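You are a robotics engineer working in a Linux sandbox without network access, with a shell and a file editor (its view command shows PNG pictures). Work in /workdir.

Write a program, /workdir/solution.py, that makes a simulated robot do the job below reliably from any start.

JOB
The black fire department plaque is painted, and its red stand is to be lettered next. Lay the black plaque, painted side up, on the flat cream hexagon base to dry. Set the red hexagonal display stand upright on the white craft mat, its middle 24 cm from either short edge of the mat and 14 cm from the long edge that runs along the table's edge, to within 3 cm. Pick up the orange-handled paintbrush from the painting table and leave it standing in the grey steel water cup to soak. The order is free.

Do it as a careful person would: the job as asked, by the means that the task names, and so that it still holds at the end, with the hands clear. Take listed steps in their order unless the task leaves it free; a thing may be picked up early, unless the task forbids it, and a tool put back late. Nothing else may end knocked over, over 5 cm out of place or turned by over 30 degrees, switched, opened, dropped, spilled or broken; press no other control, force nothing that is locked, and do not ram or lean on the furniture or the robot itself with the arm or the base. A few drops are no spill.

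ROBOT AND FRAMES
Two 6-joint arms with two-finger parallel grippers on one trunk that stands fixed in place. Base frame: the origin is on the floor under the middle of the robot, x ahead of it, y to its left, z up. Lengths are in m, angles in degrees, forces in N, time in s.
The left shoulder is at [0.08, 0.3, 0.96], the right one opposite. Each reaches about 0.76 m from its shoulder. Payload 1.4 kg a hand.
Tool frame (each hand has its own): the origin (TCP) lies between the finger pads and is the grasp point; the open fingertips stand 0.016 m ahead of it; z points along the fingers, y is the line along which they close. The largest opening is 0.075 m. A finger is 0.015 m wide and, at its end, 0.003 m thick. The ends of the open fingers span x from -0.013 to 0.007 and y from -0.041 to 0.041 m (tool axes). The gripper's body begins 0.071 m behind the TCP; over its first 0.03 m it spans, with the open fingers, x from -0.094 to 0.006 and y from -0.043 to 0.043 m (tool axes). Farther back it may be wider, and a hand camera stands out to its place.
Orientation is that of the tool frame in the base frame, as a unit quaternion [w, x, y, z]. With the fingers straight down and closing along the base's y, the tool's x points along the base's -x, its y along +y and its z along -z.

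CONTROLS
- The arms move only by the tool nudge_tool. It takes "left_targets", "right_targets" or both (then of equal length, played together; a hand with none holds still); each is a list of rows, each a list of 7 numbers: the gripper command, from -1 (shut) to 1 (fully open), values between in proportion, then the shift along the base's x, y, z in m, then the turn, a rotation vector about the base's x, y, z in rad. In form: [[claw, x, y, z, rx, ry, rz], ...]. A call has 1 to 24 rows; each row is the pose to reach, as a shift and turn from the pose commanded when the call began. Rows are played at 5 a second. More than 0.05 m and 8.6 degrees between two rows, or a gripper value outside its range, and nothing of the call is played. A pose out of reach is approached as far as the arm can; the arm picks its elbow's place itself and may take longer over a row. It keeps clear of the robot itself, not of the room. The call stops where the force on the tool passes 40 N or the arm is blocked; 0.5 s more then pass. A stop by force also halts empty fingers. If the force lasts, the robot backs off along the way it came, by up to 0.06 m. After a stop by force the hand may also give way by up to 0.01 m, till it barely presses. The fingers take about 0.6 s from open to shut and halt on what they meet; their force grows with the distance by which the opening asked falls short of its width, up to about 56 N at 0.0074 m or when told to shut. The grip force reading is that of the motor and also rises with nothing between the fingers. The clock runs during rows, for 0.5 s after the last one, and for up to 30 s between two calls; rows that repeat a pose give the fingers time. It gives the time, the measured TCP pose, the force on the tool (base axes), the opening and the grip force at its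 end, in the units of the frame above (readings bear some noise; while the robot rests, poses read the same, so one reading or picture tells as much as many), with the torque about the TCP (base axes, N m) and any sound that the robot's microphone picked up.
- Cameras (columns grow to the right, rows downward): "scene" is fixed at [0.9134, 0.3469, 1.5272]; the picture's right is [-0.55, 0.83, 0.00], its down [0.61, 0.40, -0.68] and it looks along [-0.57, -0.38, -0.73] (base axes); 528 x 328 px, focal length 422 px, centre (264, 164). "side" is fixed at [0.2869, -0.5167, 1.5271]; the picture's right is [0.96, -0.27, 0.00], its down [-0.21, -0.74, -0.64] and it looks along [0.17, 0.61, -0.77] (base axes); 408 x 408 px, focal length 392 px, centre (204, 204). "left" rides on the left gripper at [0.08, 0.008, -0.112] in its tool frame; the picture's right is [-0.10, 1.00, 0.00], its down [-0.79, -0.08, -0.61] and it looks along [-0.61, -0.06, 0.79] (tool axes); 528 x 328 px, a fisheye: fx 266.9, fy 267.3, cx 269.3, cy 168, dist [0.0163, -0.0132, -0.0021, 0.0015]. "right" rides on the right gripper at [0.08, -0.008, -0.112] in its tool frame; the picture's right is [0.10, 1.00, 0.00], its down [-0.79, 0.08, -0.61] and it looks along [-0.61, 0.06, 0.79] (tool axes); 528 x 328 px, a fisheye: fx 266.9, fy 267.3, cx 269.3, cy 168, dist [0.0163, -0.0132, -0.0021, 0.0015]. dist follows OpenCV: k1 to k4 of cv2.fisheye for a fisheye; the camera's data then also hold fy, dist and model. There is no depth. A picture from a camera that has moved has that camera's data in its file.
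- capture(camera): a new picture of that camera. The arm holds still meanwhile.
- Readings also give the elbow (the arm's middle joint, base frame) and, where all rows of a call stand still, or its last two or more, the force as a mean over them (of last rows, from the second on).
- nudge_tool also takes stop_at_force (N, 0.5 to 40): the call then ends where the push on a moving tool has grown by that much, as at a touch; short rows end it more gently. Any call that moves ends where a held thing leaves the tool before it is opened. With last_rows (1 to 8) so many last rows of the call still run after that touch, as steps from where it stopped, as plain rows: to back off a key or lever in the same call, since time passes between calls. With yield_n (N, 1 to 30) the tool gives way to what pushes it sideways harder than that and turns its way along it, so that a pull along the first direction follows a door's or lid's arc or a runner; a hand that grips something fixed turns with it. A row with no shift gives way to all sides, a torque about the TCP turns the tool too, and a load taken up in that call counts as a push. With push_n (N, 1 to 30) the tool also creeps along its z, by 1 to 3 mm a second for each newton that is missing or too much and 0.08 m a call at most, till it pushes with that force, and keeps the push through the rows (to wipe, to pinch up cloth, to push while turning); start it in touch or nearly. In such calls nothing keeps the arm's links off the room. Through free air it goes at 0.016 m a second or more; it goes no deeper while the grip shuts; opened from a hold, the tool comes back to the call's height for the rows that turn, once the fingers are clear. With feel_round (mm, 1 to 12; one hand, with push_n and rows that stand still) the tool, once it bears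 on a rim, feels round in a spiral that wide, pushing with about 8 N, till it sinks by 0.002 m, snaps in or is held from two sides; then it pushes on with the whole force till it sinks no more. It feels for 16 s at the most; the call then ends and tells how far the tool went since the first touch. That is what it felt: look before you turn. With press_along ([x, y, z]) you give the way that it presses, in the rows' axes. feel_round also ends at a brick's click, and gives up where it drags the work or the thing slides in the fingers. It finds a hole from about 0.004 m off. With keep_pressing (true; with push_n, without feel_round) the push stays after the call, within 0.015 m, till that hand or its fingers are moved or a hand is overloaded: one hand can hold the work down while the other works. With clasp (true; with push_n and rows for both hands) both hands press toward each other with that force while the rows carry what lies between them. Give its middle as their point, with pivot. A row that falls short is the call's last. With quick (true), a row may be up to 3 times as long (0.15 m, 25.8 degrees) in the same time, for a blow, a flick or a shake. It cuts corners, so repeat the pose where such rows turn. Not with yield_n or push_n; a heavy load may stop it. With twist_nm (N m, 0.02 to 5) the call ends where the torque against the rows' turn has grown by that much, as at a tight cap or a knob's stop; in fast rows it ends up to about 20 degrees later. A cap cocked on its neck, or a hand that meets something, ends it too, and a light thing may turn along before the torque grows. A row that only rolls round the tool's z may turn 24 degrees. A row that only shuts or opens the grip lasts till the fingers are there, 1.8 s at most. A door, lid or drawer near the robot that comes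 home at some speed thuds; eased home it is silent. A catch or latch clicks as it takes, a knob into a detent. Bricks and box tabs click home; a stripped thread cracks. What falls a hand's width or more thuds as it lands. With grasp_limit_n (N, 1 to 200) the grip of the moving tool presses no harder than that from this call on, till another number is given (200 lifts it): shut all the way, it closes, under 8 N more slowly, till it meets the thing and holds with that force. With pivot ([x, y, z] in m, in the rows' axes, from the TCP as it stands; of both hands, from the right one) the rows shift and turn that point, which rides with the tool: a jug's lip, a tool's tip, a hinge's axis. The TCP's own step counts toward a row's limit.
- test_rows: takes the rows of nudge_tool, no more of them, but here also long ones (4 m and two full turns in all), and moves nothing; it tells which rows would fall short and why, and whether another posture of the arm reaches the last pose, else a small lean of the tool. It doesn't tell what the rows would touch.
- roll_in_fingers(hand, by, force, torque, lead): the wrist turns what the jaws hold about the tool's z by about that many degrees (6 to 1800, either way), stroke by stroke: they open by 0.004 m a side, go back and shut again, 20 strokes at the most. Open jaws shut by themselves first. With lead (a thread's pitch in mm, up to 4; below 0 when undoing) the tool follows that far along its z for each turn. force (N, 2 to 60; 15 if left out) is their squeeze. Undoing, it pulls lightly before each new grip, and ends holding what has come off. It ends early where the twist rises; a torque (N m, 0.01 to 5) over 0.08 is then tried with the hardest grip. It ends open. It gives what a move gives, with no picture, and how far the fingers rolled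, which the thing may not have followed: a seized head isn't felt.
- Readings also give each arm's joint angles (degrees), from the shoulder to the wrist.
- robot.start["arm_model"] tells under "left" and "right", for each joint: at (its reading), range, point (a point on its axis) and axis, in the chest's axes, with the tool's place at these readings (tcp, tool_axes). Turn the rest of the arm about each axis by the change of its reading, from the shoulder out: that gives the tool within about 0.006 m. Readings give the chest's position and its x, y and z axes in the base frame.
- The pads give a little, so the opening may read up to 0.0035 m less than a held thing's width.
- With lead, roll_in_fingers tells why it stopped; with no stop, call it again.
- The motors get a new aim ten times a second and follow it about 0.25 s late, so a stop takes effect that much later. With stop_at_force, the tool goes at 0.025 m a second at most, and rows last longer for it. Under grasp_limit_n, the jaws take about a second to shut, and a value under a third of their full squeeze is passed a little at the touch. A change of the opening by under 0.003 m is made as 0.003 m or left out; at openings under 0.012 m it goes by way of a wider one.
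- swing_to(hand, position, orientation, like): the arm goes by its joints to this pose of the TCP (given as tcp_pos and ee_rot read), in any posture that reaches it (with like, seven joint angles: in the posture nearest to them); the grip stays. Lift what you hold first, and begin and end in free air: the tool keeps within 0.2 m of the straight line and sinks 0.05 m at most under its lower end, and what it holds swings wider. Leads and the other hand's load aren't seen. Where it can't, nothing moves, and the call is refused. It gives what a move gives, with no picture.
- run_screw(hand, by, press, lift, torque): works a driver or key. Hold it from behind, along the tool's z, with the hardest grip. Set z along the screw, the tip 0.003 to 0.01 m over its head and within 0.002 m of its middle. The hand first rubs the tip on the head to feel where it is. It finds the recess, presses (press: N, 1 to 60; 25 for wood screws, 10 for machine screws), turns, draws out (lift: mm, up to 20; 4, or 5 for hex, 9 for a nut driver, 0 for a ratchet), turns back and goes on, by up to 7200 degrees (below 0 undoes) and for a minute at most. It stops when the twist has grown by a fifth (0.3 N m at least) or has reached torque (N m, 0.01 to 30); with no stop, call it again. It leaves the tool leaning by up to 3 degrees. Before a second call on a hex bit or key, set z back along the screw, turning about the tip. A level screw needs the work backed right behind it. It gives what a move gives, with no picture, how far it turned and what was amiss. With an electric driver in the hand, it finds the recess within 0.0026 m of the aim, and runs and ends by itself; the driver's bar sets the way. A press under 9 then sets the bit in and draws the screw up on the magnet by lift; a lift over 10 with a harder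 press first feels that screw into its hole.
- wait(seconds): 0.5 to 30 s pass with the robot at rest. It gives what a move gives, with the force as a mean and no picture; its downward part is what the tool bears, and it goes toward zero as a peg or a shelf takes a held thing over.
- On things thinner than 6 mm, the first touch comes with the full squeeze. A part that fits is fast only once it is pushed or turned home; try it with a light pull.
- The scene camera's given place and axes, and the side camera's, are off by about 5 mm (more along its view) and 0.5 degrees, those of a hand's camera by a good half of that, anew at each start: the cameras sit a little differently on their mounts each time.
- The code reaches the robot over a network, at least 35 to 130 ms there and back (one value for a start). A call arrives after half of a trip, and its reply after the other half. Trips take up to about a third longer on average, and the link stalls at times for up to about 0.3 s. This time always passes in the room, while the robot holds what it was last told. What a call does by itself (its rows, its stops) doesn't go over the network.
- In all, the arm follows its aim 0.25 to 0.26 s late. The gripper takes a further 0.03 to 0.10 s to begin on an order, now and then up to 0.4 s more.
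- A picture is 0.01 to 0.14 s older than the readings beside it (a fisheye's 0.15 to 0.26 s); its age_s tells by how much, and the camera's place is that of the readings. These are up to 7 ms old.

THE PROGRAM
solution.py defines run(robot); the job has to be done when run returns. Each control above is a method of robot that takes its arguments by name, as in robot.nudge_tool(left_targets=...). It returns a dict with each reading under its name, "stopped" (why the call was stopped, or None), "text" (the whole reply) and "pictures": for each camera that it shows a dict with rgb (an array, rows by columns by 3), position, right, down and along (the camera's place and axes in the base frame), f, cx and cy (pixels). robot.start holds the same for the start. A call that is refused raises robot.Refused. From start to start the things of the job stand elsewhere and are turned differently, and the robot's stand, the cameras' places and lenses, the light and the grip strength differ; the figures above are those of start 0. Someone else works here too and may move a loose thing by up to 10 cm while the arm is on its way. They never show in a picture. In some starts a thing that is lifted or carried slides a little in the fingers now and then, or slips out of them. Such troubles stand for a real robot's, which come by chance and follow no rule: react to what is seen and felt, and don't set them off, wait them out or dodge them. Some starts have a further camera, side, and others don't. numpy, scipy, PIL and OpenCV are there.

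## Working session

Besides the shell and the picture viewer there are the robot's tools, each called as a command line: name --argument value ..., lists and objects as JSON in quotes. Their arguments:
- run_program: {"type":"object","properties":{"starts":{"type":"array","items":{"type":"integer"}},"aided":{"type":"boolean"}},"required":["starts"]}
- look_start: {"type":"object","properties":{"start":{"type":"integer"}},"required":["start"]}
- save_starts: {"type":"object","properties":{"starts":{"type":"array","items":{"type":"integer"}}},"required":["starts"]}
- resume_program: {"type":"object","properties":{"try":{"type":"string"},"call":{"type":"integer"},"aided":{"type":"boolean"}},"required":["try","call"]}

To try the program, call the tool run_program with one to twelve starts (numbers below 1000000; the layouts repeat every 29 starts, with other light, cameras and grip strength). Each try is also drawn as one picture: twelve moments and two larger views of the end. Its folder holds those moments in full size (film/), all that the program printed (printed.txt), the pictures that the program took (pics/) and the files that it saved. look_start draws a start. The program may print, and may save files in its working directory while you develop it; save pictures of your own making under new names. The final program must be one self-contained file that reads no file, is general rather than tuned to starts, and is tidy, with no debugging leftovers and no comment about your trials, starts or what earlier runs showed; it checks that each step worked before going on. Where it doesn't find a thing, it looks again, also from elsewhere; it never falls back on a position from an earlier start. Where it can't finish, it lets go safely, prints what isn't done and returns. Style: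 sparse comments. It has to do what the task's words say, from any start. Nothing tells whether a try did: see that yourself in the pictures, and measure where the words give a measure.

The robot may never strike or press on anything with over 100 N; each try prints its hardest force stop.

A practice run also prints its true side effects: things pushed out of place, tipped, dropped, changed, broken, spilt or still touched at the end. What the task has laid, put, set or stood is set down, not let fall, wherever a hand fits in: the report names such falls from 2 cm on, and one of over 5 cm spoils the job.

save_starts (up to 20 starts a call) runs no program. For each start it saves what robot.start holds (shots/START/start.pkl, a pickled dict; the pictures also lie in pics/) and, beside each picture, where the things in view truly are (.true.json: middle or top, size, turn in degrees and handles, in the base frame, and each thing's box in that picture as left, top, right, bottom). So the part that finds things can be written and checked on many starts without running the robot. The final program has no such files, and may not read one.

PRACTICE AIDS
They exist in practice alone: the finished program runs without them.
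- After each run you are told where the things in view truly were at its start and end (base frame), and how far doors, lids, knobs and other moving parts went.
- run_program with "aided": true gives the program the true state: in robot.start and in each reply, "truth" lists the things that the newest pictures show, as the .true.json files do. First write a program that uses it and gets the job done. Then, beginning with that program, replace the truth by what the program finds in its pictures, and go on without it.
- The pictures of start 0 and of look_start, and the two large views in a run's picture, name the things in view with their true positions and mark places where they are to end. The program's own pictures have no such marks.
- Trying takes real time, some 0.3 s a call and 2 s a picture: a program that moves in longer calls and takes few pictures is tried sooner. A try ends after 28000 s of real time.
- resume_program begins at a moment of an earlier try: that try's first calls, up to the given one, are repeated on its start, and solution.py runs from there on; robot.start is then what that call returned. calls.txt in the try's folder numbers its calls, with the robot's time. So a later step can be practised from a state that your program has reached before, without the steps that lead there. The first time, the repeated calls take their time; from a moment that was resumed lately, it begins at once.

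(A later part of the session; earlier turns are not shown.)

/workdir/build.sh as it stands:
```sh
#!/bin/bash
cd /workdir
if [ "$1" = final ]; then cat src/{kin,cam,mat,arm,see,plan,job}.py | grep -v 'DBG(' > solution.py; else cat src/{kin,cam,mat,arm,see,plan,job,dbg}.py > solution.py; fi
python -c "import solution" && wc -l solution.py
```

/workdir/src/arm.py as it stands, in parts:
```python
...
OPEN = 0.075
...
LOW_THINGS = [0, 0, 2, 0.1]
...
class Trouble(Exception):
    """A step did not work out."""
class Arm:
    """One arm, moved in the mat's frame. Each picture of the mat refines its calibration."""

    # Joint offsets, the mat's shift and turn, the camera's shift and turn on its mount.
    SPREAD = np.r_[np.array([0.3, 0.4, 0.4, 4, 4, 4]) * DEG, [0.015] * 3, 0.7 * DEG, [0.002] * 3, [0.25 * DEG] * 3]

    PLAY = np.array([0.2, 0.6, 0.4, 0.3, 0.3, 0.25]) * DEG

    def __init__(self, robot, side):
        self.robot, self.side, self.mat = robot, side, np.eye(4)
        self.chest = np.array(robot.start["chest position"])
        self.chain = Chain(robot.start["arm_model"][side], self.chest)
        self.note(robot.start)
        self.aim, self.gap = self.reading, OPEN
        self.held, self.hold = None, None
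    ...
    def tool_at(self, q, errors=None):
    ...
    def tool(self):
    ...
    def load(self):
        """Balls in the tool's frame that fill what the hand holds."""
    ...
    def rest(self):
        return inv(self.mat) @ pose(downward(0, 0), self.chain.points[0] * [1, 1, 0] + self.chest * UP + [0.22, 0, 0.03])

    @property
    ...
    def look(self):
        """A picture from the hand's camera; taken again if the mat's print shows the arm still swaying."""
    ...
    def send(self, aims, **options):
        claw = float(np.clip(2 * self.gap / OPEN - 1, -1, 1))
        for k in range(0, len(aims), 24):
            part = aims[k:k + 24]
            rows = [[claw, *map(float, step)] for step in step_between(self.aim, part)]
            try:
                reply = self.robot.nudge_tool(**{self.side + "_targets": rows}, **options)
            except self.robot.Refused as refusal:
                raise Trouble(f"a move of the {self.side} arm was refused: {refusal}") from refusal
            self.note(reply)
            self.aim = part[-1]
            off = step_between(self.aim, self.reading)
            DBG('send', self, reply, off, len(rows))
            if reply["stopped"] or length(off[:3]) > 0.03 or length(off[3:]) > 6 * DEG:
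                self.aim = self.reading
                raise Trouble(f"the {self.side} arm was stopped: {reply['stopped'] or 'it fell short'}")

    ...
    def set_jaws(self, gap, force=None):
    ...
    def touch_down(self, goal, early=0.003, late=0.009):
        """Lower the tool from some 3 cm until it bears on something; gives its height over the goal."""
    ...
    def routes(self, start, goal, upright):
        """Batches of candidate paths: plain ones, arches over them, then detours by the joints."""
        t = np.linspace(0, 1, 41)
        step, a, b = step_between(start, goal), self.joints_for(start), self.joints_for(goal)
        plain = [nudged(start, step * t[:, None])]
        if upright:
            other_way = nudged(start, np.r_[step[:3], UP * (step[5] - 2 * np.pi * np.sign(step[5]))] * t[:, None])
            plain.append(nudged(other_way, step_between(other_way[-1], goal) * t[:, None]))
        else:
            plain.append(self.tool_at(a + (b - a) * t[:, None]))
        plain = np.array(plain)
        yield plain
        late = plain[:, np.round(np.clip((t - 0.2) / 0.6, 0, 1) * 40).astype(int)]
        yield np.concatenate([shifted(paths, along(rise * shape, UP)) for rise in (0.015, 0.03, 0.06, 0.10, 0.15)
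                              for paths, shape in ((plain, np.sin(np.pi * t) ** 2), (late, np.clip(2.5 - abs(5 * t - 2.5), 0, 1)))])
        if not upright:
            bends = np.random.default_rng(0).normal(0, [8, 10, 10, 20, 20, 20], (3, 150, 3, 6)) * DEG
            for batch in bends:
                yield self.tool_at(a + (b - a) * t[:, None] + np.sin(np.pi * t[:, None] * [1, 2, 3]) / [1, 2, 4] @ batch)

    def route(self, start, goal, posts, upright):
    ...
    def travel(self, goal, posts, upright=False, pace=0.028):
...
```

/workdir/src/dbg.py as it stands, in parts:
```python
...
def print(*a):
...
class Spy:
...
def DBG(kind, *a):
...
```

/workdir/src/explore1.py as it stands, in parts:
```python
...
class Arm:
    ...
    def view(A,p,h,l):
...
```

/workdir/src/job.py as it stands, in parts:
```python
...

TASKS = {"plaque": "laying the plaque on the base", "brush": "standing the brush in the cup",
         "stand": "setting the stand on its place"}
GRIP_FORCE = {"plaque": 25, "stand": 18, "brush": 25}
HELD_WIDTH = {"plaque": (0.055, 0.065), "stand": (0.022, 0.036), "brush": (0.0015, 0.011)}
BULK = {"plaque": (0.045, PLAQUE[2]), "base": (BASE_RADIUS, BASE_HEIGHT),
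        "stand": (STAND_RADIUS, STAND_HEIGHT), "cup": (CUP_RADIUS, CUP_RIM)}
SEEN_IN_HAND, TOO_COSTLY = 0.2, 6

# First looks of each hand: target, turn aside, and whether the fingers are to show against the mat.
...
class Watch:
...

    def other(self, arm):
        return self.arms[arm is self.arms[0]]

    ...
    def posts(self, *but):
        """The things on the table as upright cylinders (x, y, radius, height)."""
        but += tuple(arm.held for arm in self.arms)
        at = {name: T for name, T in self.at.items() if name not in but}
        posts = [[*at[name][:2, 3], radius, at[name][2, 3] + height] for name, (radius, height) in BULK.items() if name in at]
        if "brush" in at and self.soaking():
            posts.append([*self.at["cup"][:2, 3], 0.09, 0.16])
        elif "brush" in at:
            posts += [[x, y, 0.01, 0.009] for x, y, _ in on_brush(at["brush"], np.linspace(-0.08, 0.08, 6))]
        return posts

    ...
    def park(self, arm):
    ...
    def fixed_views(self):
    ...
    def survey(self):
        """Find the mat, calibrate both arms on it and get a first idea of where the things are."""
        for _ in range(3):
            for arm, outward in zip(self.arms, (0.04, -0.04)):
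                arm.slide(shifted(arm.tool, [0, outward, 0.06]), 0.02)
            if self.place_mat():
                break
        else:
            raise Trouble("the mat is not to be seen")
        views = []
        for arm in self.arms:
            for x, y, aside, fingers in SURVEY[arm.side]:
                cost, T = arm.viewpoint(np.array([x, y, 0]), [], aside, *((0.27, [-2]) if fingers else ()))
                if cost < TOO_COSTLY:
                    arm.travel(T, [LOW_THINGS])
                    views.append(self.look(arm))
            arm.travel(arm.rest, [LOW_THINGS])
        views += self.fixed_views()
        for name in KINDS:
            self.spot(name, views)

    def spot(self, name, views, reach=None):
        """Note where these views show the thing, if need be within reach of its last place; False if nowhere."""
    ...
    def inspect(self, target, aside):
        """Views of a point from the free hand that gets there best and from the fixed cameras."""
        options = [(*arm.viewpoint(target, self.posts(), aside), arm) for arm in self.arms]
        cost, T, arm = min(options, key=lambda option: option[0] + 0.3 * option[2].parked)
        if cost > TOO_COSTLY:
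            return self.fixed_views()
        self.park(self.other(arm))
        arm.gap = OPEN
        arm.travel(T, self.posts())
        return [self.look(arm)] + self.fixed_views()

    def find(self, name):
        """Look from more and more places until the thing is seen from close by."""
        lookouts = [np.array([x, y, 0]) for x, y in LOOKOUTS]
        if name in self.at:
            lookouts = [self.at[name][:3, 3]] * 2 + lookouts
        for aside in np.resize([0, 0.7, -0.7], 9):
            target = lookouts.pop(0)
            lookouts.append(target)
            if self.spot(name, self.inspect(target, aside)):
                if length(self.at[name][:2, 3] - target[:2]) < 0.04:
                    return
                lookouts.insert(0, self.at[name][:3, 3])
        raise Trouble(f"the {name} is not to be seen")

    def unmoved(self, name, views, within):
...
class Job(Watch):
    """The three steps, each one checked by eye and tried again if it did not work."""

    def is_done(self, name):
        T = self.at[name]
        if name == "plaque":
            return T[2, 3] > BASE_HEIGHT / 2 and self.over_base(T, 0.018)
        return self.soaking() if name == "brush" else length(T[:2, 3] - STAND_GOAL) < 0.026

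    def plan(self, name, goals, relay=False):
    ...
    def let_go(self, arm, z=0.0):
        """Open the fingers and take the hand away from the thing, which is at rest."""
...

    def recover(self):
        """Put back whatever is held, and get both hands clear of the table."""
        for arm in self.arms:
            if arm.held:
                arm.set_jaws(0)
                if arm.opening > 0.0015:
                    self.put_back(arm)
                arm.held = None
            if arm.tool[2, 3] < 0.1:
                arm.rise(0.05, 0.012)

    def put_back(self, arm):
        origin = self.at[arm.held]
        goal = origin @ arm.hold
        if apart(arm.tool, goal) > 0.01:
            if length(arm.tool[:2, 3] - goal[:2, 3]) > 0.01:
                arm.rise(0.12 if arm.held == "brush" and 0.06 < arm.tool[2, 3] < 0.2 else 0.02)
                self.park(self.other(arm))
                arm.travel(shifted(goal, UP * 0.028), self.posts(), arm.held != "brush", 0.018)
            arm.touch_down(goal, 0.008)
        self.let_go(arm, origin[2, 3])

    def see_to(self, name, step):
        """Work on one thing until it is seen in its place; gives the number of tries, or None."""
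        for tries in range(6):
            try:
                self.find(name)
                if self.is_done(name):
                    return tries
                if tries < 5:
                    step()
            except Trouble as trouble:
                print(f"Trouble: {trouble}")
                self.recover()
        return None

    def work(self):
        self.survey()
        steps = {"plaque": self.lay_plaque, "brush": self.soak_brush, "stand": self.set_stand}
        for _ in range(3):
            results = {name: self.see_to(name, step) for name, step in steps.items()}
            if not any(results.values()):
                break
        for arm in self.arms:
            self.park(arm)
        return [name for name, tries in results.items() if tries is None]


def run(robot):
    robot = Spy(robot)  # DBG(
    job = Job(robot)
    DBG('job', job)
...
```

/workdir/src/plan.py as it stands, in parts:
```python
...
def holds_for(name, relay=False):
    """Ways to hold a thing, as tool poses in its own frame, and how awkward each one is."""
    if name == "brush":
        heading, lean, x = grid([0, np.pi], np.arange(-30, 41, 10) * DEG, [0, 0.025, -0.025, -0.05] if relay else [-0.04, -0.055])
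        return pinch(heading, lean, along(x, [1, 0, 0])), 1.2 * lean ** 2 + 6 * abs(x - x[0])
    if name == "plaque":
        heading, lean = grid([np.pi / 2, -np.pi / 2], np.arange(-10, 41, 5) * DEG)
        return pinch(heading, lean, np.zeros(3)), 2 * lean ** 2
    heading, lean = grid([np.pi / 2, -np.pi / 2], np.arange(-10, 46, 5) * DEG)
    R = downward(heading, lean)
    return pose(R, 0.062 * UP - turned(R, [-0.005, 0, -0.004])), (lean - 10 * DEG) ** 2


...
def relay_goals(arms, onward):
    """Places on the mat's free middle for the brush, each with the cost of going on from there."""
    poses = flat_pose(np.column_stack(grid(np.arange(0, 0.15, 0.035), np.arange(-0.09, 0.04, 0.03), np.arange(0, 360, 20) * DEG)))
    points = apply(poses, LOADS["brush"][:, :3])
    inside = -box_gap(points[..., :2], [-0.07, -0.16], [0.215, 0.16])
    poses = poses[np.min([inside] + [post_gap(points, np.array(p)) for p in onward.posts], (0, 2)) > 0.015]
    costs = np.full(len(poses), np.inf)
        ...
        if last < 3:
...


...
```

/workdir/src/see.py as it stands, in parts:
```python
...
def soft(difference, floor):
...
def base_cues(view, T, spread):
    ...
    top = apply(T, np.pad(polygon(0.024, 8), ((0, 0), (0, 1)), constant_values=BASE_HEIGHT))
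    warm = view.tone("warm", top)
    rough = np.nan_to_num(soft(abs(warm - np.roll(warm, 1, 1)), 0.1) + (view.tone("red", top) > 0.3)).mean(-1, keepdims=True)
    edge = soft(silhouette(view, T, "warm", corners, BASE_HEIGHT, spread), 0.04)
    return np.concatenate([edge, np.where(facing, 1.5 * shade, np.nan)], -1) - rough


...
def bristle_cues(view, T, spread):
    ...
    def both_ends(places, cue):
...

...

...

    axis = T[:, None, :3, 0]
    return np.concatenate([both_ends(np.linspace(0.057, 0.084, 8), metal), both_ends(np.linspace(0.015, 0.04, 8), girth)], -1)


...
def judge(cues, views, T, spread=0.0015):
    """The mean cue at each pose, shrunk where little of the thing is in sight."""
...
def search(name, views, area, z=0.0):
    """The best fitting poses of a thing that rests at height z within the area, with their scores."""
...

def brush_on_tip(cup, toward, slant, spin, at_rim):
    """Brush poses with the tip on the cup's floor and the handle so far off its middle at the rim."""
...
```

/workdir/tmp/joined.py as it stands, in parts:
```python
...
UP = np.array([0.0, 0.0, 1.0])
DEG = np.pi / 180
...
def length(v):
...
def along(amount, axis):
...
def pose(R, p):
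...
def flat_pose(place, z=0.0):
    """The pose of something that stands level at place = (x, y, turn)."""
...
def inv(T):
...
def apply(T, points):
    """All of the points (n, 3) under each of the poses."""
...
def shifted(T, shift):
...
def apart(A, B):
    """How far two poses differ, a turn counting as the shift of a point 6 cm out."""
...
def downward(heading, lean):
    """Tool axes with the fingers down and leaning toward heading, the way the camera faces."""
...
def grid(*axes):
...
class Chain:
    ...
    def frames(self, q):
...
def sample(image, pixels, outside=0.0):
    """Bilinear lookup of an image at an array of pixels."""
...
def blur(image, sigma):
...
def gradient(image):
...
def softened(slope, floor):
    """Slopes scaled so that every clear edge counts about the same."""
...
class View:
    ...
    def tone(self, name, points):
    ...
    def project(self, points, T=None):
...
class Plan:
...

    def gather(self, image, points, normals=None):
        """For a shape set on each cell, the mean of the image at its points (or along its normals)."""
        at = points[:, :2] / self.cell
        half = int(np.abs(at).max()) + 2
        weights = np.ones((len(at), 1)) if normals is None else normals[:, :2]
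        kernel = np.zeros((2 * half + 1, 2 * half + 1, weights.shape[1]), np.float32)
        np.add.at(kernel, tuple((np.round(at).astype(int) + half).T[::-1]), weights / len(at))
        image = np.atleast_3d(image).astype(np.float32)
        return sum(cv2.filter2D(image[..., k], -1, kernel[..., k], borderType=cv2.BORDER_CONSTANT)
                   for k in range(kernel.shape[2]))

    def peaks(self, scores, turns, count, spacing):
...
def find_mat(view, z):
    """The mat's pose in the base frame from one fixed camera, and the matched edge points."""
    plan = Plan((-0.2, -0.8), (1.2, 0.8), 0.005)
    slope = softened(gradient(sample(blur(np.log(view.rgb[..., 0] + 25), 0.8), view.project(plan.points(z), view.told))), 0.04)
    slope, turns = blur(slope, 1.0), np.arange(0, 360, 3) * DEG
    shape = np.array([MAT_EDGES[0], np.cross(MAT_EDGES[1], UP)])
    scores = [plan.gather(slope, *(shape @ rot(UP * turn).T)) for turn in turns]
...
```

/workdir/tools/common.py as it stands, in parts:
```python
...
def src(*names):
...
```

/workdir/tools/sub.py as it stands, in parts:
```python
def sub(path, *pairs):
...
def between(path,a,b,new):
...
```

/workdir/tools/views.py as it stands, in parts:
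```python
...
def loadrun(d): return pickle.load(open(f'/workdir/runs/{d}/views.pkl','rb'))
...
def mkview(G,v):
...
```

```bash
cd /workdir && cat src/dbg.py; cat tools/summ.py; cat tools/sub.py
```

```text
import pickle, builtins
LOG = open('log.txt', 'w')
def print(*a):
    builtins.print(*a, file=LOG, flush=True)
    if any(str(x).startswith(('Trouble', 'MOVED', 'NOT DONE', 'BADSEE', 'SWAY')) for x in a[:2]):
        builtins.print(*a)
np.set_printoptions(precision=1, suppress=True, linewidth=200)
NAMES = {'plaque': 'black plaque', 'base': 'bare hexagon base', 'stand': 'red display stand', 'brush': 'round brush', 'cup': 'steel water cup'}
STATE = {'views': [], 'truth': {}, 'M': None, 'label': 'survey', 't': 0, 'n': 0}
HALF = {'plaque': 0.002, 'stand': 0.037, 'brush': 0.0045, 'base': 0.007, 'cup': 0.043}
SC = np.array([1e3] * 3 + [57.3] * 3)


def take_truth(reply):
    things = reply.get('truth') or []
    if isinstance(things, dict):
        things = things.get('things', [])
    T = {t['name']: t for t in things}
    if STATE['M'] is None and 'craft mat' in T:
        t = T['craft mat']
        STATE['M'] = flat_pose([*t['top'][:2], t['yaw'] * DEG], t['top'][2]) @ pose(np.eye(3), [0.0005, 0.021, 0])
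        STATE['yaw'] = t['yaw']
    STATE['fresh'] = []
    for k, n in NAMES.items():
        if n in T and 'centre' in T[n] and STATE['M'] is not None:
            p = apply(inv(STATE['M']), [T[n]['centre']])[0]
            new = np.r_[p[:2], (T[n]['yaw'] - STATE['yaw']) * DEG, p[2], T[n].get('tilt', 0)]
            old = STATE['truth'].get(k)
            if old is not None and length((new - old)[:2]) > 0.012 and abs(new[3] - old[3]) < 0.001:
                print(f'MOVED {k} during', STATE['label'], STATE['n'], (new - old) * [1e3, 1e3, 57.3, 1e3, 1])
            if old is not None and (length((new - old)[[0, 1, 3]]) > 0.003 or abs(new[4] - old[4]) > 2):
                print(f'      truth: {k} now', new * [1e3, 1e3, 57.3, 1e3, 1], 'was', old * [1e3, 1e3, 57.3, 1e3, 1])
            STATE['truth'][k] = new
            STATE['fresh'].append(k)


class Spy:
    def __init__(self, robot):
        self.robot, self.start = robot, robot.start
        self.Refused = robot.Refused
        take_truth(robot.start)

    def capture(self, **k):
        r = self.robot.capture(**k)
        STATE['n'] += 1
        take_truth(r)
        return r

    def __getattr__(self, name):
        def call(**k):
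            r = getattr(self.robot, name)(**k)
            STATE['n'] += 1
            STATE['t'] = r.get('time_s', STATE['t'])
            return r
        return call


def keep(view, **more):
    STATE['views'].append(dict(jpg=cv2.imencode('.png', view.rgb.astype(np.uint8))[1], f=view.f, c=view.c, dist=view.dist, T=view.T, told=view.told, free=cv2.imencode('.png', view.free.astype(np.uint8))[1],
                               truth=dict(STATE['truth']), fresh=list(STATE['fresh']), label=STATE['label'], n=STATE['n'], **more))


def DBG(kind, *a):
    tag = f"[{STATE['n']} {STATE['t']:.0f}s]"
    if kind == 'look':
        arm, view, q, guess, fit = a
        view.placed, in_sight = bool(fit), sample(view.free, view.project(MAT_EDGES[0])).sum()
        fit = fit or (guess, 0, None)
        if apart(view.T, fit[0]) > 0.005 and view.placed: print('SWAY', tag, step_between(view.T, fit[0]) * SC)
        print(tag, f'look#{len(STATE["views"])}', arm.side[0], 'placed' if view.placed else 'NOT', f'{fit[1]:.0f}/{in_sight:.0f}', 'innov', step_between(guess, fit[0]) * SC, 'res', step_between(view.T, fit[0]) * SC)
        keep(view, cam=arm.side, fit=fit, q=q, tool=arm.tool, opening=arm.opening, errors=arm.errors.copy(), mount=arm.mount, placed=view.placed)
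    elif kind == 'fixed':
        keep(a[1], cam=a[0])
    elif kind == 'masked':
        STATE['views'][-1]['free'] = cv2.imencode('.png', a[0].free.astype(np.uint8))[1]
    elif kind == 'spot':
        name, fits, T, score, n, seen = a
        STATE['label'] = name
        t = STATE['truth'].get(name)
        def err(T):
            if t is None: return np.zeros(4)
            c = apply(T, [[0, 0, HALF[name]]])[0]
            d = c - t[[0, 1, 3]]
            if name == 'brush' and T[2, 2] > 0.99 and T[:3, 0] @ level(t[2]) < 0:
                d = d - 0.04 * T[:3, 0]
            return np.r_[d * 1e3, np.degrees(wrap(place_of(T)[2] - t[2], KINDS[name].period)) * (name != 'cup' and T[2, 2] > 0.99)]
        e = err(T)
        other = max([s for X, s in fits if length(err(X)[:3]) > 20 or abs(err(X)[2]) > 10] + [0])
        good = max([s for X, s in fits if length(err(X)[:3]) <= 10] + [0])
        bad = length(e[:3]) > (15 if T[2, 2] < 0.99 else 8) and seen
        print(*(['BADSEE'] if bad else []), tag, f'spot {name} v{len(STATE["views"]) - 1}/{n} {score:.2f} (true {good:.2f} other {other:.2f}) err', e, 'UNSEEN' * int(not seen), 'stale' * (name not in STATE['fresh']))
        STATE['spot'] = t
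    elif kind == 'marks':
        name, ways, scores = a
        t = STATE['spot']
        if scores is not None and t is not None:
            k = np.argmax(ways[:, :3, 0] @ level(t[2]))
            print('        marks', np.roll(scores, -k) * 100)
    elif kind == 'inhand':
        arm, name, hold, T, score = a
        t, E = STATE['truth'][name], arm.tool @ inv(hold)
        c, e = (apply(X, [[0, 0, HALF[name]]])[0] for X in (T, E))
        STATE['views'][-1].update(held=(name, E, T))
        print(tag, f'INHAND {name} v{len(STATE["views"]) - 1} {score:.2f} seen-true', (c - t[[0, 1, 3]]) * 1e3, 'exp-true', (e - t[[0, 1, 3]]) * 1e3, 'tilt true', t[4], 'seen', round(np.degrees(np.arccos(T[2, 2])), 1), 'exp', round(np.degrees(np.arccos(E[2, 2])), 1))
    elif kind == 'send':
        arm, reply, off, n = a
        f = reply[arm.side + '_contact_force']
        STATE.setdefault('sends', []).append((arm.side, arm.chain.inverse(arm.aim), arm.chain.inverse(arm.reading), f, n, arm.gap, reply['stopped'], reply[arm.side + '_opening']))
        if 'sound' in reply['text'] or 'heard' in reply['text'] or 'thud' in reply['text']:
            print(tag, 'SOUND', [l for l in reply['text'].split('\n') if 'sound' in l or 'heard' in l or 'thud' in l])
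        extra = {k: v for k, v in reply.items() if 'sound' in k or 'heard' in k}
        if reply['stopped'] or length(off[:3]) > 0.014 or length(np.array(f)) > 12 or extra:
            print(tag, 'send', arm.side[0], n, off * SC, f, reply['stopped'], extra)
    elif kind == 'travel':
        if a[2] > 0.5:
            print(tag, 'travel', a[0].side[0], a[1][:3, 3] * 1e3, 'cost', round(a[2], 2))
    elif kind == 'plan':
        name, cost, arm, hold, placing = a
        STATE['label'] = name
        print(tag, 'PLAN', name, round(cost, 2), *([arm.side, 'lean', round(np.degrees(np.arcsin(-hold[2, 0]))), 'A' if hold[0, 0] < 0 else 'B', 'to', placing[:3, 3] * 1e3] if arm else []))
    elif kind == 'at':
        print(tag, 'at goal', step_between(a[1], a[0].tool) * SC)
    elif kind == 'say':
        print(tag, *[round(x * 1e3, 1) if isinstance(x, float) else x for x in a])
    elif kind == 'job':
        STATE['job'] = a[0]
    elif kind == 'end':
        for arm in STATE['job'].arms:
            print(arm.side, arm.errors * np.r_[[57.3] * 6, [1e3] * 3, 57.3, SC], 'fingers', round(arm.fingers[1]))
        pickle.dump(dict(views=STATE['views'], mat=STATE['job'].arms[0].mat, M=STATE['M'], sends=STATE.get('sends')), open('views.pkl', 'wb'))
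import sys,re,glob,collections
import numpy as np
for pat in sys.argv[1:]:
  for d in sorted(glob.glob(f'/workdir/runs/{pat}*'),key=lambda d:(d.split('/')[-1][:3],int(d.split('start')[1]))):
    try: L=open(d+'/log.txt').read().split('\n')
    except FileNotFoundError: print(d,'no log'); continue
    S=collections.defaultdict(list); plans=[]; ex=[]; at=[]; mk=[]
    for l in L:
        m=re.search(r'spot (\w+) v\d+/\d+ ([-\d.]+) \(true ([-\d.]+) other ([-\d.]+)\) err \[(.*?)\]',l)
        if m: S[m[1]].append((float(m[2]),float(m[4]),np.linalg.norm(np.array(m[5].split(),float)[:3])))
        m=re.search(r'PLAN (\w+) ([\d.inf]+) ?(\w?)',l)
        if m and float(m[2])>1: plans.append(f'{m[1][:2]}{m[3]}{m[2]}')
        if l.startswith(('Trouble','BADSEE','MOVED','NOT DONE','SWAY')) or 'UNSEEN' in l or 'SOUND' in l or ' NOT ' in l and 0: ex.append(l[:150])
        m=re.search(r'INHAND (\w+) v\d+ ([-\d.]+) seen-true \[(.*?)\] exp-true \[(.*?)\]',l)
        if m:
            a,b=(np.linalg.norm(np.array(m[k].split(),float)) for k in (3,4))
            if a>8 or b>10 or float(m[2])<.22: ex.append(l[:170])
        m=re.search(r'at goal \[(.*?)\]',l)
        if m: at.append(float(m[1].split()[2]))
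        m=re.search(r'travel .* cost ([\d.]+)',l)
        if m and float(m[1])>2: ex.append(l)
    print(d.split('/')[-1],' '.join(f"{k[:3]} {min(x[0] for x in v):.2f}/{max(x[1] for x in v):.2f}/{max(x[2] for x in v):.0f}" for k,v in S.items()),'|',*plans,'| z',*[f'{z:.0f}' for z in at])
    for l in ex: print('     ',l)
def sub(path, *pairs):
    path='/workdir/src/'+path+'.py'
    s=open(path).read()
    for a,b in pairs:
        assert s.count(a)==1,(path,a,s.count(a))
        s=s.replace(a,b)
    open(path,'w').write(s)
def between(path,a,b,new):
    path='/workdir/src/'+path+'.py'
    s=open(path).read(); i=s.index(a); j=s.index(b,i) if b else len(s)
    open(path,'w').write(s[:i]+new+s[j:])
```

```bash
cd /workdir && for d in runs/01[02]_*; do echo -n "$d "; grep -a 'look#' $d/log.txt | head -8 | awk '{printf "%s%s:%s ", $4, ($5=="placed"?"":"!"), $6}'; echo; done; ls shots | wc -l; python - <<'E'
import pickle,glob
n=0
for f in glob.glob('/workdir/shots/*/start.pkl'):
    s=pickle.load(open(f,'rb'))
    if 'side' not in s['pictures']: print(f, list(s['pictures']))
    n+=1
print(n)
E
cat tools/replay.py; awk 'length>120{print FILENAME": "FNR": "length}' src/{kin,cam,mat,arm,see,plan,job}.py
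```

```text
runs/010_start10 l:380/530 l:327/471 l:299/431 l:362/543 r:390/607 r:247/535 r:379/589 r:328/683 
runs/010_start11 l:411/548 l:317/442 l:294/422 l:372/542 r:403/605 r:370/553 r:373/580 r:379/685 
runs/010_start12 l:402/515 l:342/453 l:335/449 l:431/581 r:445/584 r:398/507 r:400/548 r:430/632 
runs/010_start13 l:377/543 l:308/452 l:314/438 l:384/551 r:424/598 r:380/547 r:352/526 r:358/583 
runs/010_start7 l:404/539 l:321/461 l:337/465 l:376/534 r:389/594 r:334/520 r:392/590 r:378/642 
runs/010_start9 l:375/561 l:316/470 l:279/421 l:374/547 r:455/613 r:347/533 r:411/576 r:409/702 
runs/012_start14 l:351/540 l:309/479 l:285/437 l:373/555 r:371/561 r:310/495 r:335/540 r:385/661 
runs/012_start15 l:347/540 l:303/448 l:260/415 l:342/541 r:419/611 r:342/511 r:310/581 r:390/692 
runs/012_start16 l:358/533 l:259/462 l:317/466 l:351/536 r:386/564 r:316/512 r:380/580 r:266/489 
runs/012_start17 l:364/536 l:294/454 l:262/393 l:355/540 r:439/608 r:361/529 r:386/576 r:371/640 
runs/012_start18 l:380/555 l:311/464 l:286/426 l:370/545 r:349/581 r:248/529 r:272/575 r:266/703 
runs/012_start19 l:367/518 l:289/442 l:319/464 l:352/536 r:383/605 r:333/518 r:380/592 r:287/529 
40
40
import sys,re,glob; sys.path[:0]=['/workdir/tools']
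from views import *
G=src('kin','cam','mat','arm','see'); globals().update({k:v for k,v in G.items() if not k.startswith('__')})
np.set_printoptions(precision=2,suppress=True,linewidth=200)
Z={'plaque':.002,'base':.007,'stand':.037,'brush':.004,'cup':.043}
names=sys.argv[1].split(','); R={}; rng=np.random.default_rng(0)
for pat in sys.argv[2:]:
  for d in sorted(glob.glob(f'/workdir/runs/{pat}*/views.pkl')):
    d=d.split('/')[-2]; D=loadrun(d)
    for l in open(f'/workdir/runs/{d}/log.txt'):
        m=re.search(r'spot (\w+) v(\d+)/(\d+)',l)
        if not m or m[1] not in names: continue
        name,i,n=m[1],int(m[2]),int(m[3]); vs=D['views'][i-n+1:i+1]
        if os.environ.get('NOSIDE'): vs=[v for v in vs if v['cam']!='side']
        t=vs[-1]['truth'][name]
        if t[4]>3: continue
        V=[mkview(G,v) for v in vs]; T=flat_pose(t[:3],round((t[3]-Z[name])/.014)*.014)
        busy=any(v['cam'] in('left','right') for v in vs) and name in('base','cup') and vs[-1]['truth']['plaque' if name=='base' else 'brush'][3]>.02
        Tf,s=follow_up(name,V,shifted(T,[.002,-.002,0]),STAGES[2:])
        fits=search(name,V,WORKTOP if n>1 and not busy else np.clip([t[:2]-.13,t[:2]+.13],*WORKTOP))
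        off=lambda X: abs(np.cross(X[:3,3]-T[:3,3],T[:3,0])[2])+.02*abs(np.cross(X[:3,0],T[:3,0])[2]) if name=='brush' else length(X[:2,3]-t[:2])
        found=max([f[1] for f in fits if off(f[0])<.008]+[0]); false=max([f[1] for f in fits if off(f[0])>.02]+[0])
        ghost=max(follow_up(name,V,shifted(T,level(a)*rng.uniform(.03,.1)),STAGES[2:])[1] for a in rng.uniform(0,6.3,3))
        R.setdefault((name,'survey' if n>4 else 'close' if n==1 else 'watch' if busy else 'find'),[]).append((s,found,false,ghost,length(Tf[:2,3]-t[:2])*1e3,found-false))
        if found-false<0.03: print(d,name,i,n,'tight %.2f found %.2f false %.2f'%(s,found,false),[np.round(f[0][:2,3]*1e3) for f in fits if f[1]==false][:1])
for k in sorted(R):
    a=np.array(R[k]); P=np.percentile
    print(k,len(a),'tight',P(a[:,0],[0,10,50]),'found',P(a[:,1],[0,10,50]),'false',P(a[:,2],[50,90,100]),'ghost',P(a[:,3],[50,90,100]),'err',P(a[:,4],[50,100]))
src/mat.py: 75: 127
src/arm.py: 121: 121
src/arm.py: 323: 132
src/arm.py: 327: 121
src/see.py: 65: 125
src/see.py: 116: 126
src/plan.py: 31: 130
src/plan.py: 69: 130
src/job.py: 36: 126
```

```bash
cd /workdir && cat > tools/t_paint.py <<'E'
import sys,re,glob; sys.path[:0]=['/workdir/tools']
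from views import *
G=src('kin','cam','mat','arm','see'); globals().update({k:v for k,v in G.items() if not k.startswith('__')})
np.set_printoptions(precision=2,suppress=True,linewidth=200)
for pat in sys.argv[1:]:
  for d in sorted(glob.glob(f'/workdir/runs/{pat}*/views.pkl')):
    d=d.split('/')[-2]; D=loadrun(d); out=[]; st=[]
    for l in open(f'/workdir/runs/{d}/log.txt'):
        m=re.search(r'spot (\w+) v(\d+)/(\d+)',l)
        if not m or m[1] not in ('plaque','stand'): continue
        name,i,n=m[1],int(m[2]),int(m[3]); vs=D['views'][i-n+1:i+1]
        if n==1 or n>4: continue
        t=vs[-1]['truth'][name]
        V=[mkview(G,v) for v in vs]
        if name=='plaque':
            T=flat_pose(t[:3],round((t[3]-.002)/.014)*.014)
            out.append([judge(paint_cues,V,T[None])[0],judge(paint_cues,[v for v,k in zip(V,vs) if k['cam']!='side'],T[None])[0]])
        else:
            T=flat_pose(t[:3],0)
            st.append(judge(frame_cues,V,T[None])[0])
    print(d,np.array(out).T.tolist().__repr__() if 0 else ' '.join('%.2f/%.2f'%tuple(o) for o in out),'| frames',np.array(st))
E
python tools/t_paint.py 009 010 012
```

```text
009_start6 0.32/0.30 0.20/0.23 0.20/0.24 | frames [0.21 0.24 0.25]
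009_start8 0.30/0.28 0.24/0.26 0.23/0.26 | frames [0.24 0.27 0.2 ]
010_start10 0.26/0.24 0.24/0.21 0.23/0.20 0.17/0.14 0.30/0.28 0.30/0.32 0.29/0.32 | frames [0.23 0.24 0.25]
010_start11 0.28/0.27 0.21/0.14 0.22/0.15 | frames [0.29 0.28 0.29]
010_start12 0.34/0.31 0.35/0.32 0.34/0.31 0.28/0.27 0.27/0.25 | frames [0.2  0.29 0.29]
010_start13 0.36/0.33 0.19/0.20 0.17/0.19 | frames [0.24 0.18 0.18]
010_start7 0.38/0.34 0.14/0.15 0.14/0.16 | frames [0.2  0.26 0.17]
010_start9 0.34/0.33 0.29/0.34 0.30/0.34 | frames [0.2  0.27 0.18]
012_start14 0.37/0.37 0.34/0.30 0.37/0.33 | frames [0.23 0.25 0.21]
012_start15 0.31/0.30 0.19/0.23 0.18/0.22 | frames [0.23 0.23 0.2 ]
012_start16 0.23/0.21 0.31/0.28 0.11/0.14 0.10/0.12 | frames [0.18 0.3  0.22]
012_start17 0.32/0.25 0.34/0.27 0.37/0.32 0.23/0.16 0.23/0.16 | frames [0.2  0.24 0.19]
012_start18 0.29/0.26 0.26/0.28 0.25/0.28 | frames [0.19 0.21 0.22]
012_start19 0.36/0.31 0.25/0.23 0.27/0.26 | frames [0.29 0.28 0.28]
```

```bash
cd /workdir && cp -r src old/src_v012 && PYTHONPATH=tools python - <<'E'
from sub import *
sub('see',
('''def brush_on_tip(''','''def right_way_up(name, views, T):
    """Whether the plaque shows its paint and the stand its frames."""
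    cues, least = {"plaque": (paint_cues, 0.04), "stand": (frame_cues, 0.08)}.get(name, (None, 0))
    DBG('say', 'way up', name, cues and judge(cues, views, T[None])[0])
    return cues is None or judge(cues, views, T[None])[0] > least


def brush_on_tip('''),
('''    warm = view.tone("warm", top)
    rough = np.nan_to_num(soft(abs(warm - np.roll(warm, 1, 1)), 0.1) + (view.tone("red", top) > 0.3)).mean(-1, keepdims=True)
''','''    warm, red = view.tone("warm", top), view.tone("red", top)
    rough = np.nan_to_num(soft(abs(warm - np.roll(warm, 1, 1)), 0.1) + (red > 0.3)).mean(-1, keepdims=True)
'''),
('''    return np.concatenate([both_ends(np.linspace(0.057, 0.084, 8), metal), both_ends(np.linspace(0.015, 0.04, 8), girth)], -1)
''','''    return np.hstack([both_ends(np.linspace(0.057, 0.084, 8), metal), both_ends(np.linspace(0.015, 0.04, 8), girth)])
'''))
sub('mat',
('''    slope = softened(gradient(sample(blur(np.log(view.rgb[..., 0] + 25), 0.8), view.project(plan.points(z), view.told))), 0.04)
    slope, turns = blur(slope, 1.0), np.arange(0, 360, 3) * DEG
''','''    from_above = sample(blur(np.log(view.rgb[..., 0] + 25), 0.8), view.project(plan.points(z), view.told))
    slope, turns = blur(softened(gradient(from_above), 0.04), 1.0), np.arange(0, 360, 3) * DEG
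'''),
('''"""The mat's pose in the base frame from one fixed camera, and the matched edge points."""''',
 '''"""From one fixed camera: the mat's pose in the base frame, the camera's over it, and the matched points."""'''))
sub('cam',
('''    def gather(self, image, points, normals=None):
        """For a shape set on each cell, the mean of the image at its points (or along its normals)."""
        at = points[:, :2] / self.cell
        half = int(np.abs(at).max()) + 2
        weights = np.ones((len(at), 1)) if normals is None else normals[:, :2]
        kernel = np.zeros((2 * half + 1, 2 * half + 1, weights.shape[1]), np.float32)
        np.add.at(kernel, tuple((np.round(at).astype(int) + half).T[::-1]), weights / len(at))
        image = np.atleast_3d(image).astype(np.float32)
        return sum(cv2.filter2D(image[..., k], -1, kernel[..., k], borderType=cv2.BORDER_CONSTANT)
                   for k in range(kernel.shape[2]))
''','''    def gather(self, slope, points, normals):
        """For a shape set on each cell, the mean slope along its normals."""
        at = points[:, :2] / self.cell
        half = int(np.abs(at).max()) + 2
        kernel = np.zeros((2 * half + 1, 2 * half + 1, 2), np.float32)
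        np.add.at(kernel, tuple((np.round(at).astype(int) + half).T[::-1]), normals[:, :2] / len(at))
        return sum(cv2.filter2D(slope[..., k], -1, kernel[..., k], borderType=cv2.BORDER_CONSTANT) for k in (0, 1))
'''))
sub('plan',
('''        heading, lean, x = grid([0, np.pi], np.arange(-30, 41, 10) * DEG, [0, 0.025, -0.025, -0.05] if relay else [-0.04, -0.055])
''','''        places = [0, 0.025, -0.025, -0.05] if relay else [-0.04, -0.055]
        heading, lean, x = grid([0, np.pi], np.arange(-30, 41, 10) * DEG, places)
'''),
('''    poses = flat_pose(np.column_stack(grid(np.arange(0, 0.15, 0.035), np.arange(-0.09, 0.04, 0.03), np.arange(0, 360, 20) * DEG)))
''','''    places = grid(np.arange(0, 0.15, 0.035), np.arange(-0.09, 0.04, 0.03), np.arange(0, 360, 20) * DEG)
    poses = flat_pose(np.column_stack(places))
'''))
sub('arm',
('''0.25 * DEG] * 3]

    PLAY''','''0.25 * DEG] * 3]
    PLAY''') if 0 else ('''[0.25 * DEG] * 3]

    PLAY''','''[0.25 * DEG] * 3]
    PLAY'''),
('''        return inv(self.mat) @ pose(downward(0, 0), self.chain.points[0] * [1, 1, 0] + self.chest * UP + [0.22, 0, 0.03])
''','''        shoulder = self.chain.points[0] * [1, 1, 0] + self.chest * UP
        return inv(self.mat) @ pose(downward(0, 0), shoulder + [0.22, 0, 0.03])
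'''),
('''        yield np.concatenate([shifted(paths, along(rise * shape, UP)) for rise in (0.015, 0.03, 0.06, 0.10, 0.15)
                              for paths, shape in ((plain, np.sin(np.pi * t) ** 2), (late, np.clip(2.5 - abs(5 * t - 2.5), 0, 1)))])
        if not upright:
            bends = np.random.default_rng(0).normal(0, [8, 10, 10, 20, 20, 20], (3, 150, 3, 6)) * DEG
            for batch in bends:
                yield self.tool_at(a + (b - a) * t[:, None] + np.sin(np.pi * t[:, None] * [1, 2, 3]) / [1, 2, 4] @ batch)
''','''        arches = (plain, np.sin(np.pi * t) ** 2), (late, np.clip(2.5 - abs(5 * t - 2.5), 0, 1))
        yield np.concatenate([shifted(paths, along(rise * shape, UP))
                              for rise in (0.015, 0.03, 0.06, 0.10, 0.15) for paths, shape in arches])
        if not upright:
            waves = np.sin(np.pi * t[:, None] * [1, 2, 3]) / [1, 2, 4]
            for bends in np.random.default_rng(0).normal(0, [8, 10, 10, 20, 20, 20], (3, 150, 3, 6)) * DEG:
                yield self.tool_at(a + (b - a) * t[:, None] + waves @ bends)
'''),
('''            try:
                reply = self.robot.nudge_tool(**{self.side + "_targets": rows}, **options)
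            except self.robot.Refused as refusal:
                raise Trouble(f"a move of the {self.side} arm was refused: {refusal}") from refusal
''','''            reply = self.robot.nudge_tool(**{self.side + "_targets": rows}, **options)
'''))
sub('job',
('''TASKS = {"plaque": "laying the plaque on the base", "brush": "standing the brush in the cup",
         "stand": "setting the stand on its place"}
''','''TASKS = {"plaque": "laying the plaque on the base", "brush": "standing the brush in the cup",
         "stand": "setting the stand on its place on the mat"}
'''),
('''SEEN_IN_HAND, TOO_COSTLY = 0.2, 6
''','''SEEN_IN_HAND, TOO_COSTLY, TRIES = 0.2, 6, 5
'''),
('''    def other(self, arm):''','''    def attempt(self, action, *args):
        """Run an action; False, with the reason printed, if it did not work."""
        try:
            action(*args)
        except (Trouble, self.robot.Refused) as trouble:
            print(f"Trouble: {trouble}")
            return False
        return True

    def other(self, arm):'''),
('''        posts = [[*at[name][:2, 3], radius, at[name][2, 3] + height] for name, (radius, height) in BULK.items() if name in at]
''','''        posts = [[*T[:2, 3], BULK[name][0], T[2, 3] + BULK[name][1]] for name, T in at.items() if name in BULK]
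'''),
('''                if cost < TOO_COSTLY:
                    arm.travel(T, [LOW_THINGS])
                    views.append(self.look(arm))
            arm.travel(arm.rest, [LOW_THINGS])
''','''                if cost < TOO_COSTLY and self.attempt(arm.travel, T, [LOW_THINGS]):
                    views.append(self.look(arm))
            self.attempt(arm.travel, arm.rest, [LOW_THINGS])
'''),
('''        if cost > TOO_COSTLY:
            return self.fixed_views()
        self.park(self.other(arm))
        arm.gap = OPEN
        arm.travel(T, self.posts())
        return [self.look(arm)] + self.fixed_views()
''','''        arm.gap = OPEN
        if cost < TOO_COSTLY and self.attempt(self.park, self.other(arm)) and self.attempt(arm.travel, T, self.posts()):
            return [self.look(arm)] + self.fixed_views()
        return self.fixed_views()
'''),
('''            target = lookouts.pop(0)
            lookouts.append(target)
            if self.spot(name, self.inspect(target, aside)):
                if length(self.at[name][:2, 3] - target[:2]) < 0.04:
                    return
                lookouts.insert(0, self.at[name][:3, 3])
        raise Trouble(f"the {name} is not to be seen")
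''','''            target, lookouts = lookouts[0], lookouts[1:] + lookouts[:1]
            views = self.inspect(target, aside)
            if self.spot(name, views):
                if length(self.at[name][:2, 3] - target[:2]) > 0.04:
                    lookouts.insert(0, self.at[name][:3, 3])
                elif right_way_up(name, views, self.at[name]):
                    return
        raise Trouble(f"the {name} is not to be seen, or not the right way up")
'''))
between('job','    def recover(self):',None,'''    def put_back(self, arm):
        """Take whatever is still in the fingers back to where it came from."""
        arm.set_jaws(0)
        if arm.opening < HELD_WIDTH["brush"][0]:
            arm.held = None
            return
        origin = self.at[arm.held]
        goal = origin @ arm.hold
        if apart(arm.tool, goal) > 0.01:
            if length(arm.tool[:2, 3] - goal[:2, 3]) > 0.01:
                arm.rise(0.12 if arm.held == "brush" and 0.06 < arm.tool[2, 3] < 0.2 else 0.02)
                self.park(self.other(arm))
                arm.travel(shifted(goal, UP * 0.028), self.posts(), arm.held != "brush", 0.018)
            arm.touch_down(goal, 0.008)
        self.let_go(arm, origin[2, 3])

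    def put_down_here(self, arm):
        """Lower the held thing onto whatever is under it."""
        points, radii = apply(arm.tool, arm.load[:, :3]), arm.load[:, 3]
        under = [post[3] for post in self.posts() if (length(points[:, :2] - post[:2]) < post[2] + radii).any()]
        self.attempt(arm.touch_down, shifted(arm.tool, UP * (max(under, default=0) - min(points[:, 2] - radii))), 0.008)
        self.let_go(arm)

    def recover(self):
        """Get both hands empty and clear of the table."""
        for arm in self.arms:
            for way_out in (self.put_back, self.put_back, self.put_down_here):
                if arm.held:
                    self.attempt(way_out, arm)
            if arm.tool[2, 3] < 0.1:
                self.attempt(arm.rise, 0.05, 0.012)

    def see_to(self, name, step):
        """Work on one thing until it is seen in its place; True if that took any work."""
        self.done.discard(name)
        for tries in range(TRIES + 1):
            if not self.attempt(self.find, name):
                break
            if self.is_done(name):
                self.done.add(name)
                return tries > 0
            if tries < TRIES and not self.attempt(step):
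                self.recover()
        return False

    def work(self):
        """Go round the steps until a round finds nothing more to do."""
        self.survey()
        steps = {"plaque": self.lay_plaque, "brush": self.soak_brush, "stand": self.set_stand}
        for _ in range(4):
            if not sum(self.see_to(name, step) for name, step in steps.items()):
                return

    def finish(self):
        if self.at:
            self.recover()
            for arm in self.arms:
                self.attempt(self.park, arm)
        for name, task in TASKS.items():
            if name not in self.done:
                print(f"Not done: {task}")


def run(robot):
    robot = Spy(robot)  # DBG(
    job = Job(robot)
    DBG('job', job)
    try:
        job.attempt(job.work)
    finally:
        job.finish()
        DBG('end')
''')
sub('job',('''    def is_done(self, name):''','''    def __init__(self, robot):
        super().__init__(robot)
        self.done = set()

    def is_done(self, name):'''))
sub('dbg',("'NOT DONE'","'Not done'"))
E
sed -i "s/'NOT DONE'/'Not done'/" tools/summ.py
./build.sh; awk 'length>120{print FILENAME": "FNR": "length}' src/{kin,cam,mat,arm,see,plan,job}.py
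```

```text
1655 solution.py
```

```bash
cd /workdir && PYTHONPATH=tools python - <<'E'
from sub import *
sub('job',('''        if self.at:
            self.recover()''','''        if self.cameras:
            self.recover()'''),
('except (Trouble, self.robot.Refused) as trouble:','except (Trouble, ValueError, self.robot.Refused) as trouble:'))
sub('dbg',('''        self.Refused = robot.Refused
''','''        self.Refused = robot.Refused
        if NOSIDE:
            self.start = dict(robot.start, pictures={k: v for k, v in robot.start['pictures'].items() if k != 'side'})
'''),('''LOG = open(''','''NOSIDE = True
LOG = open('''))
E
./build.sh
```

```text
1658 solution.py
```

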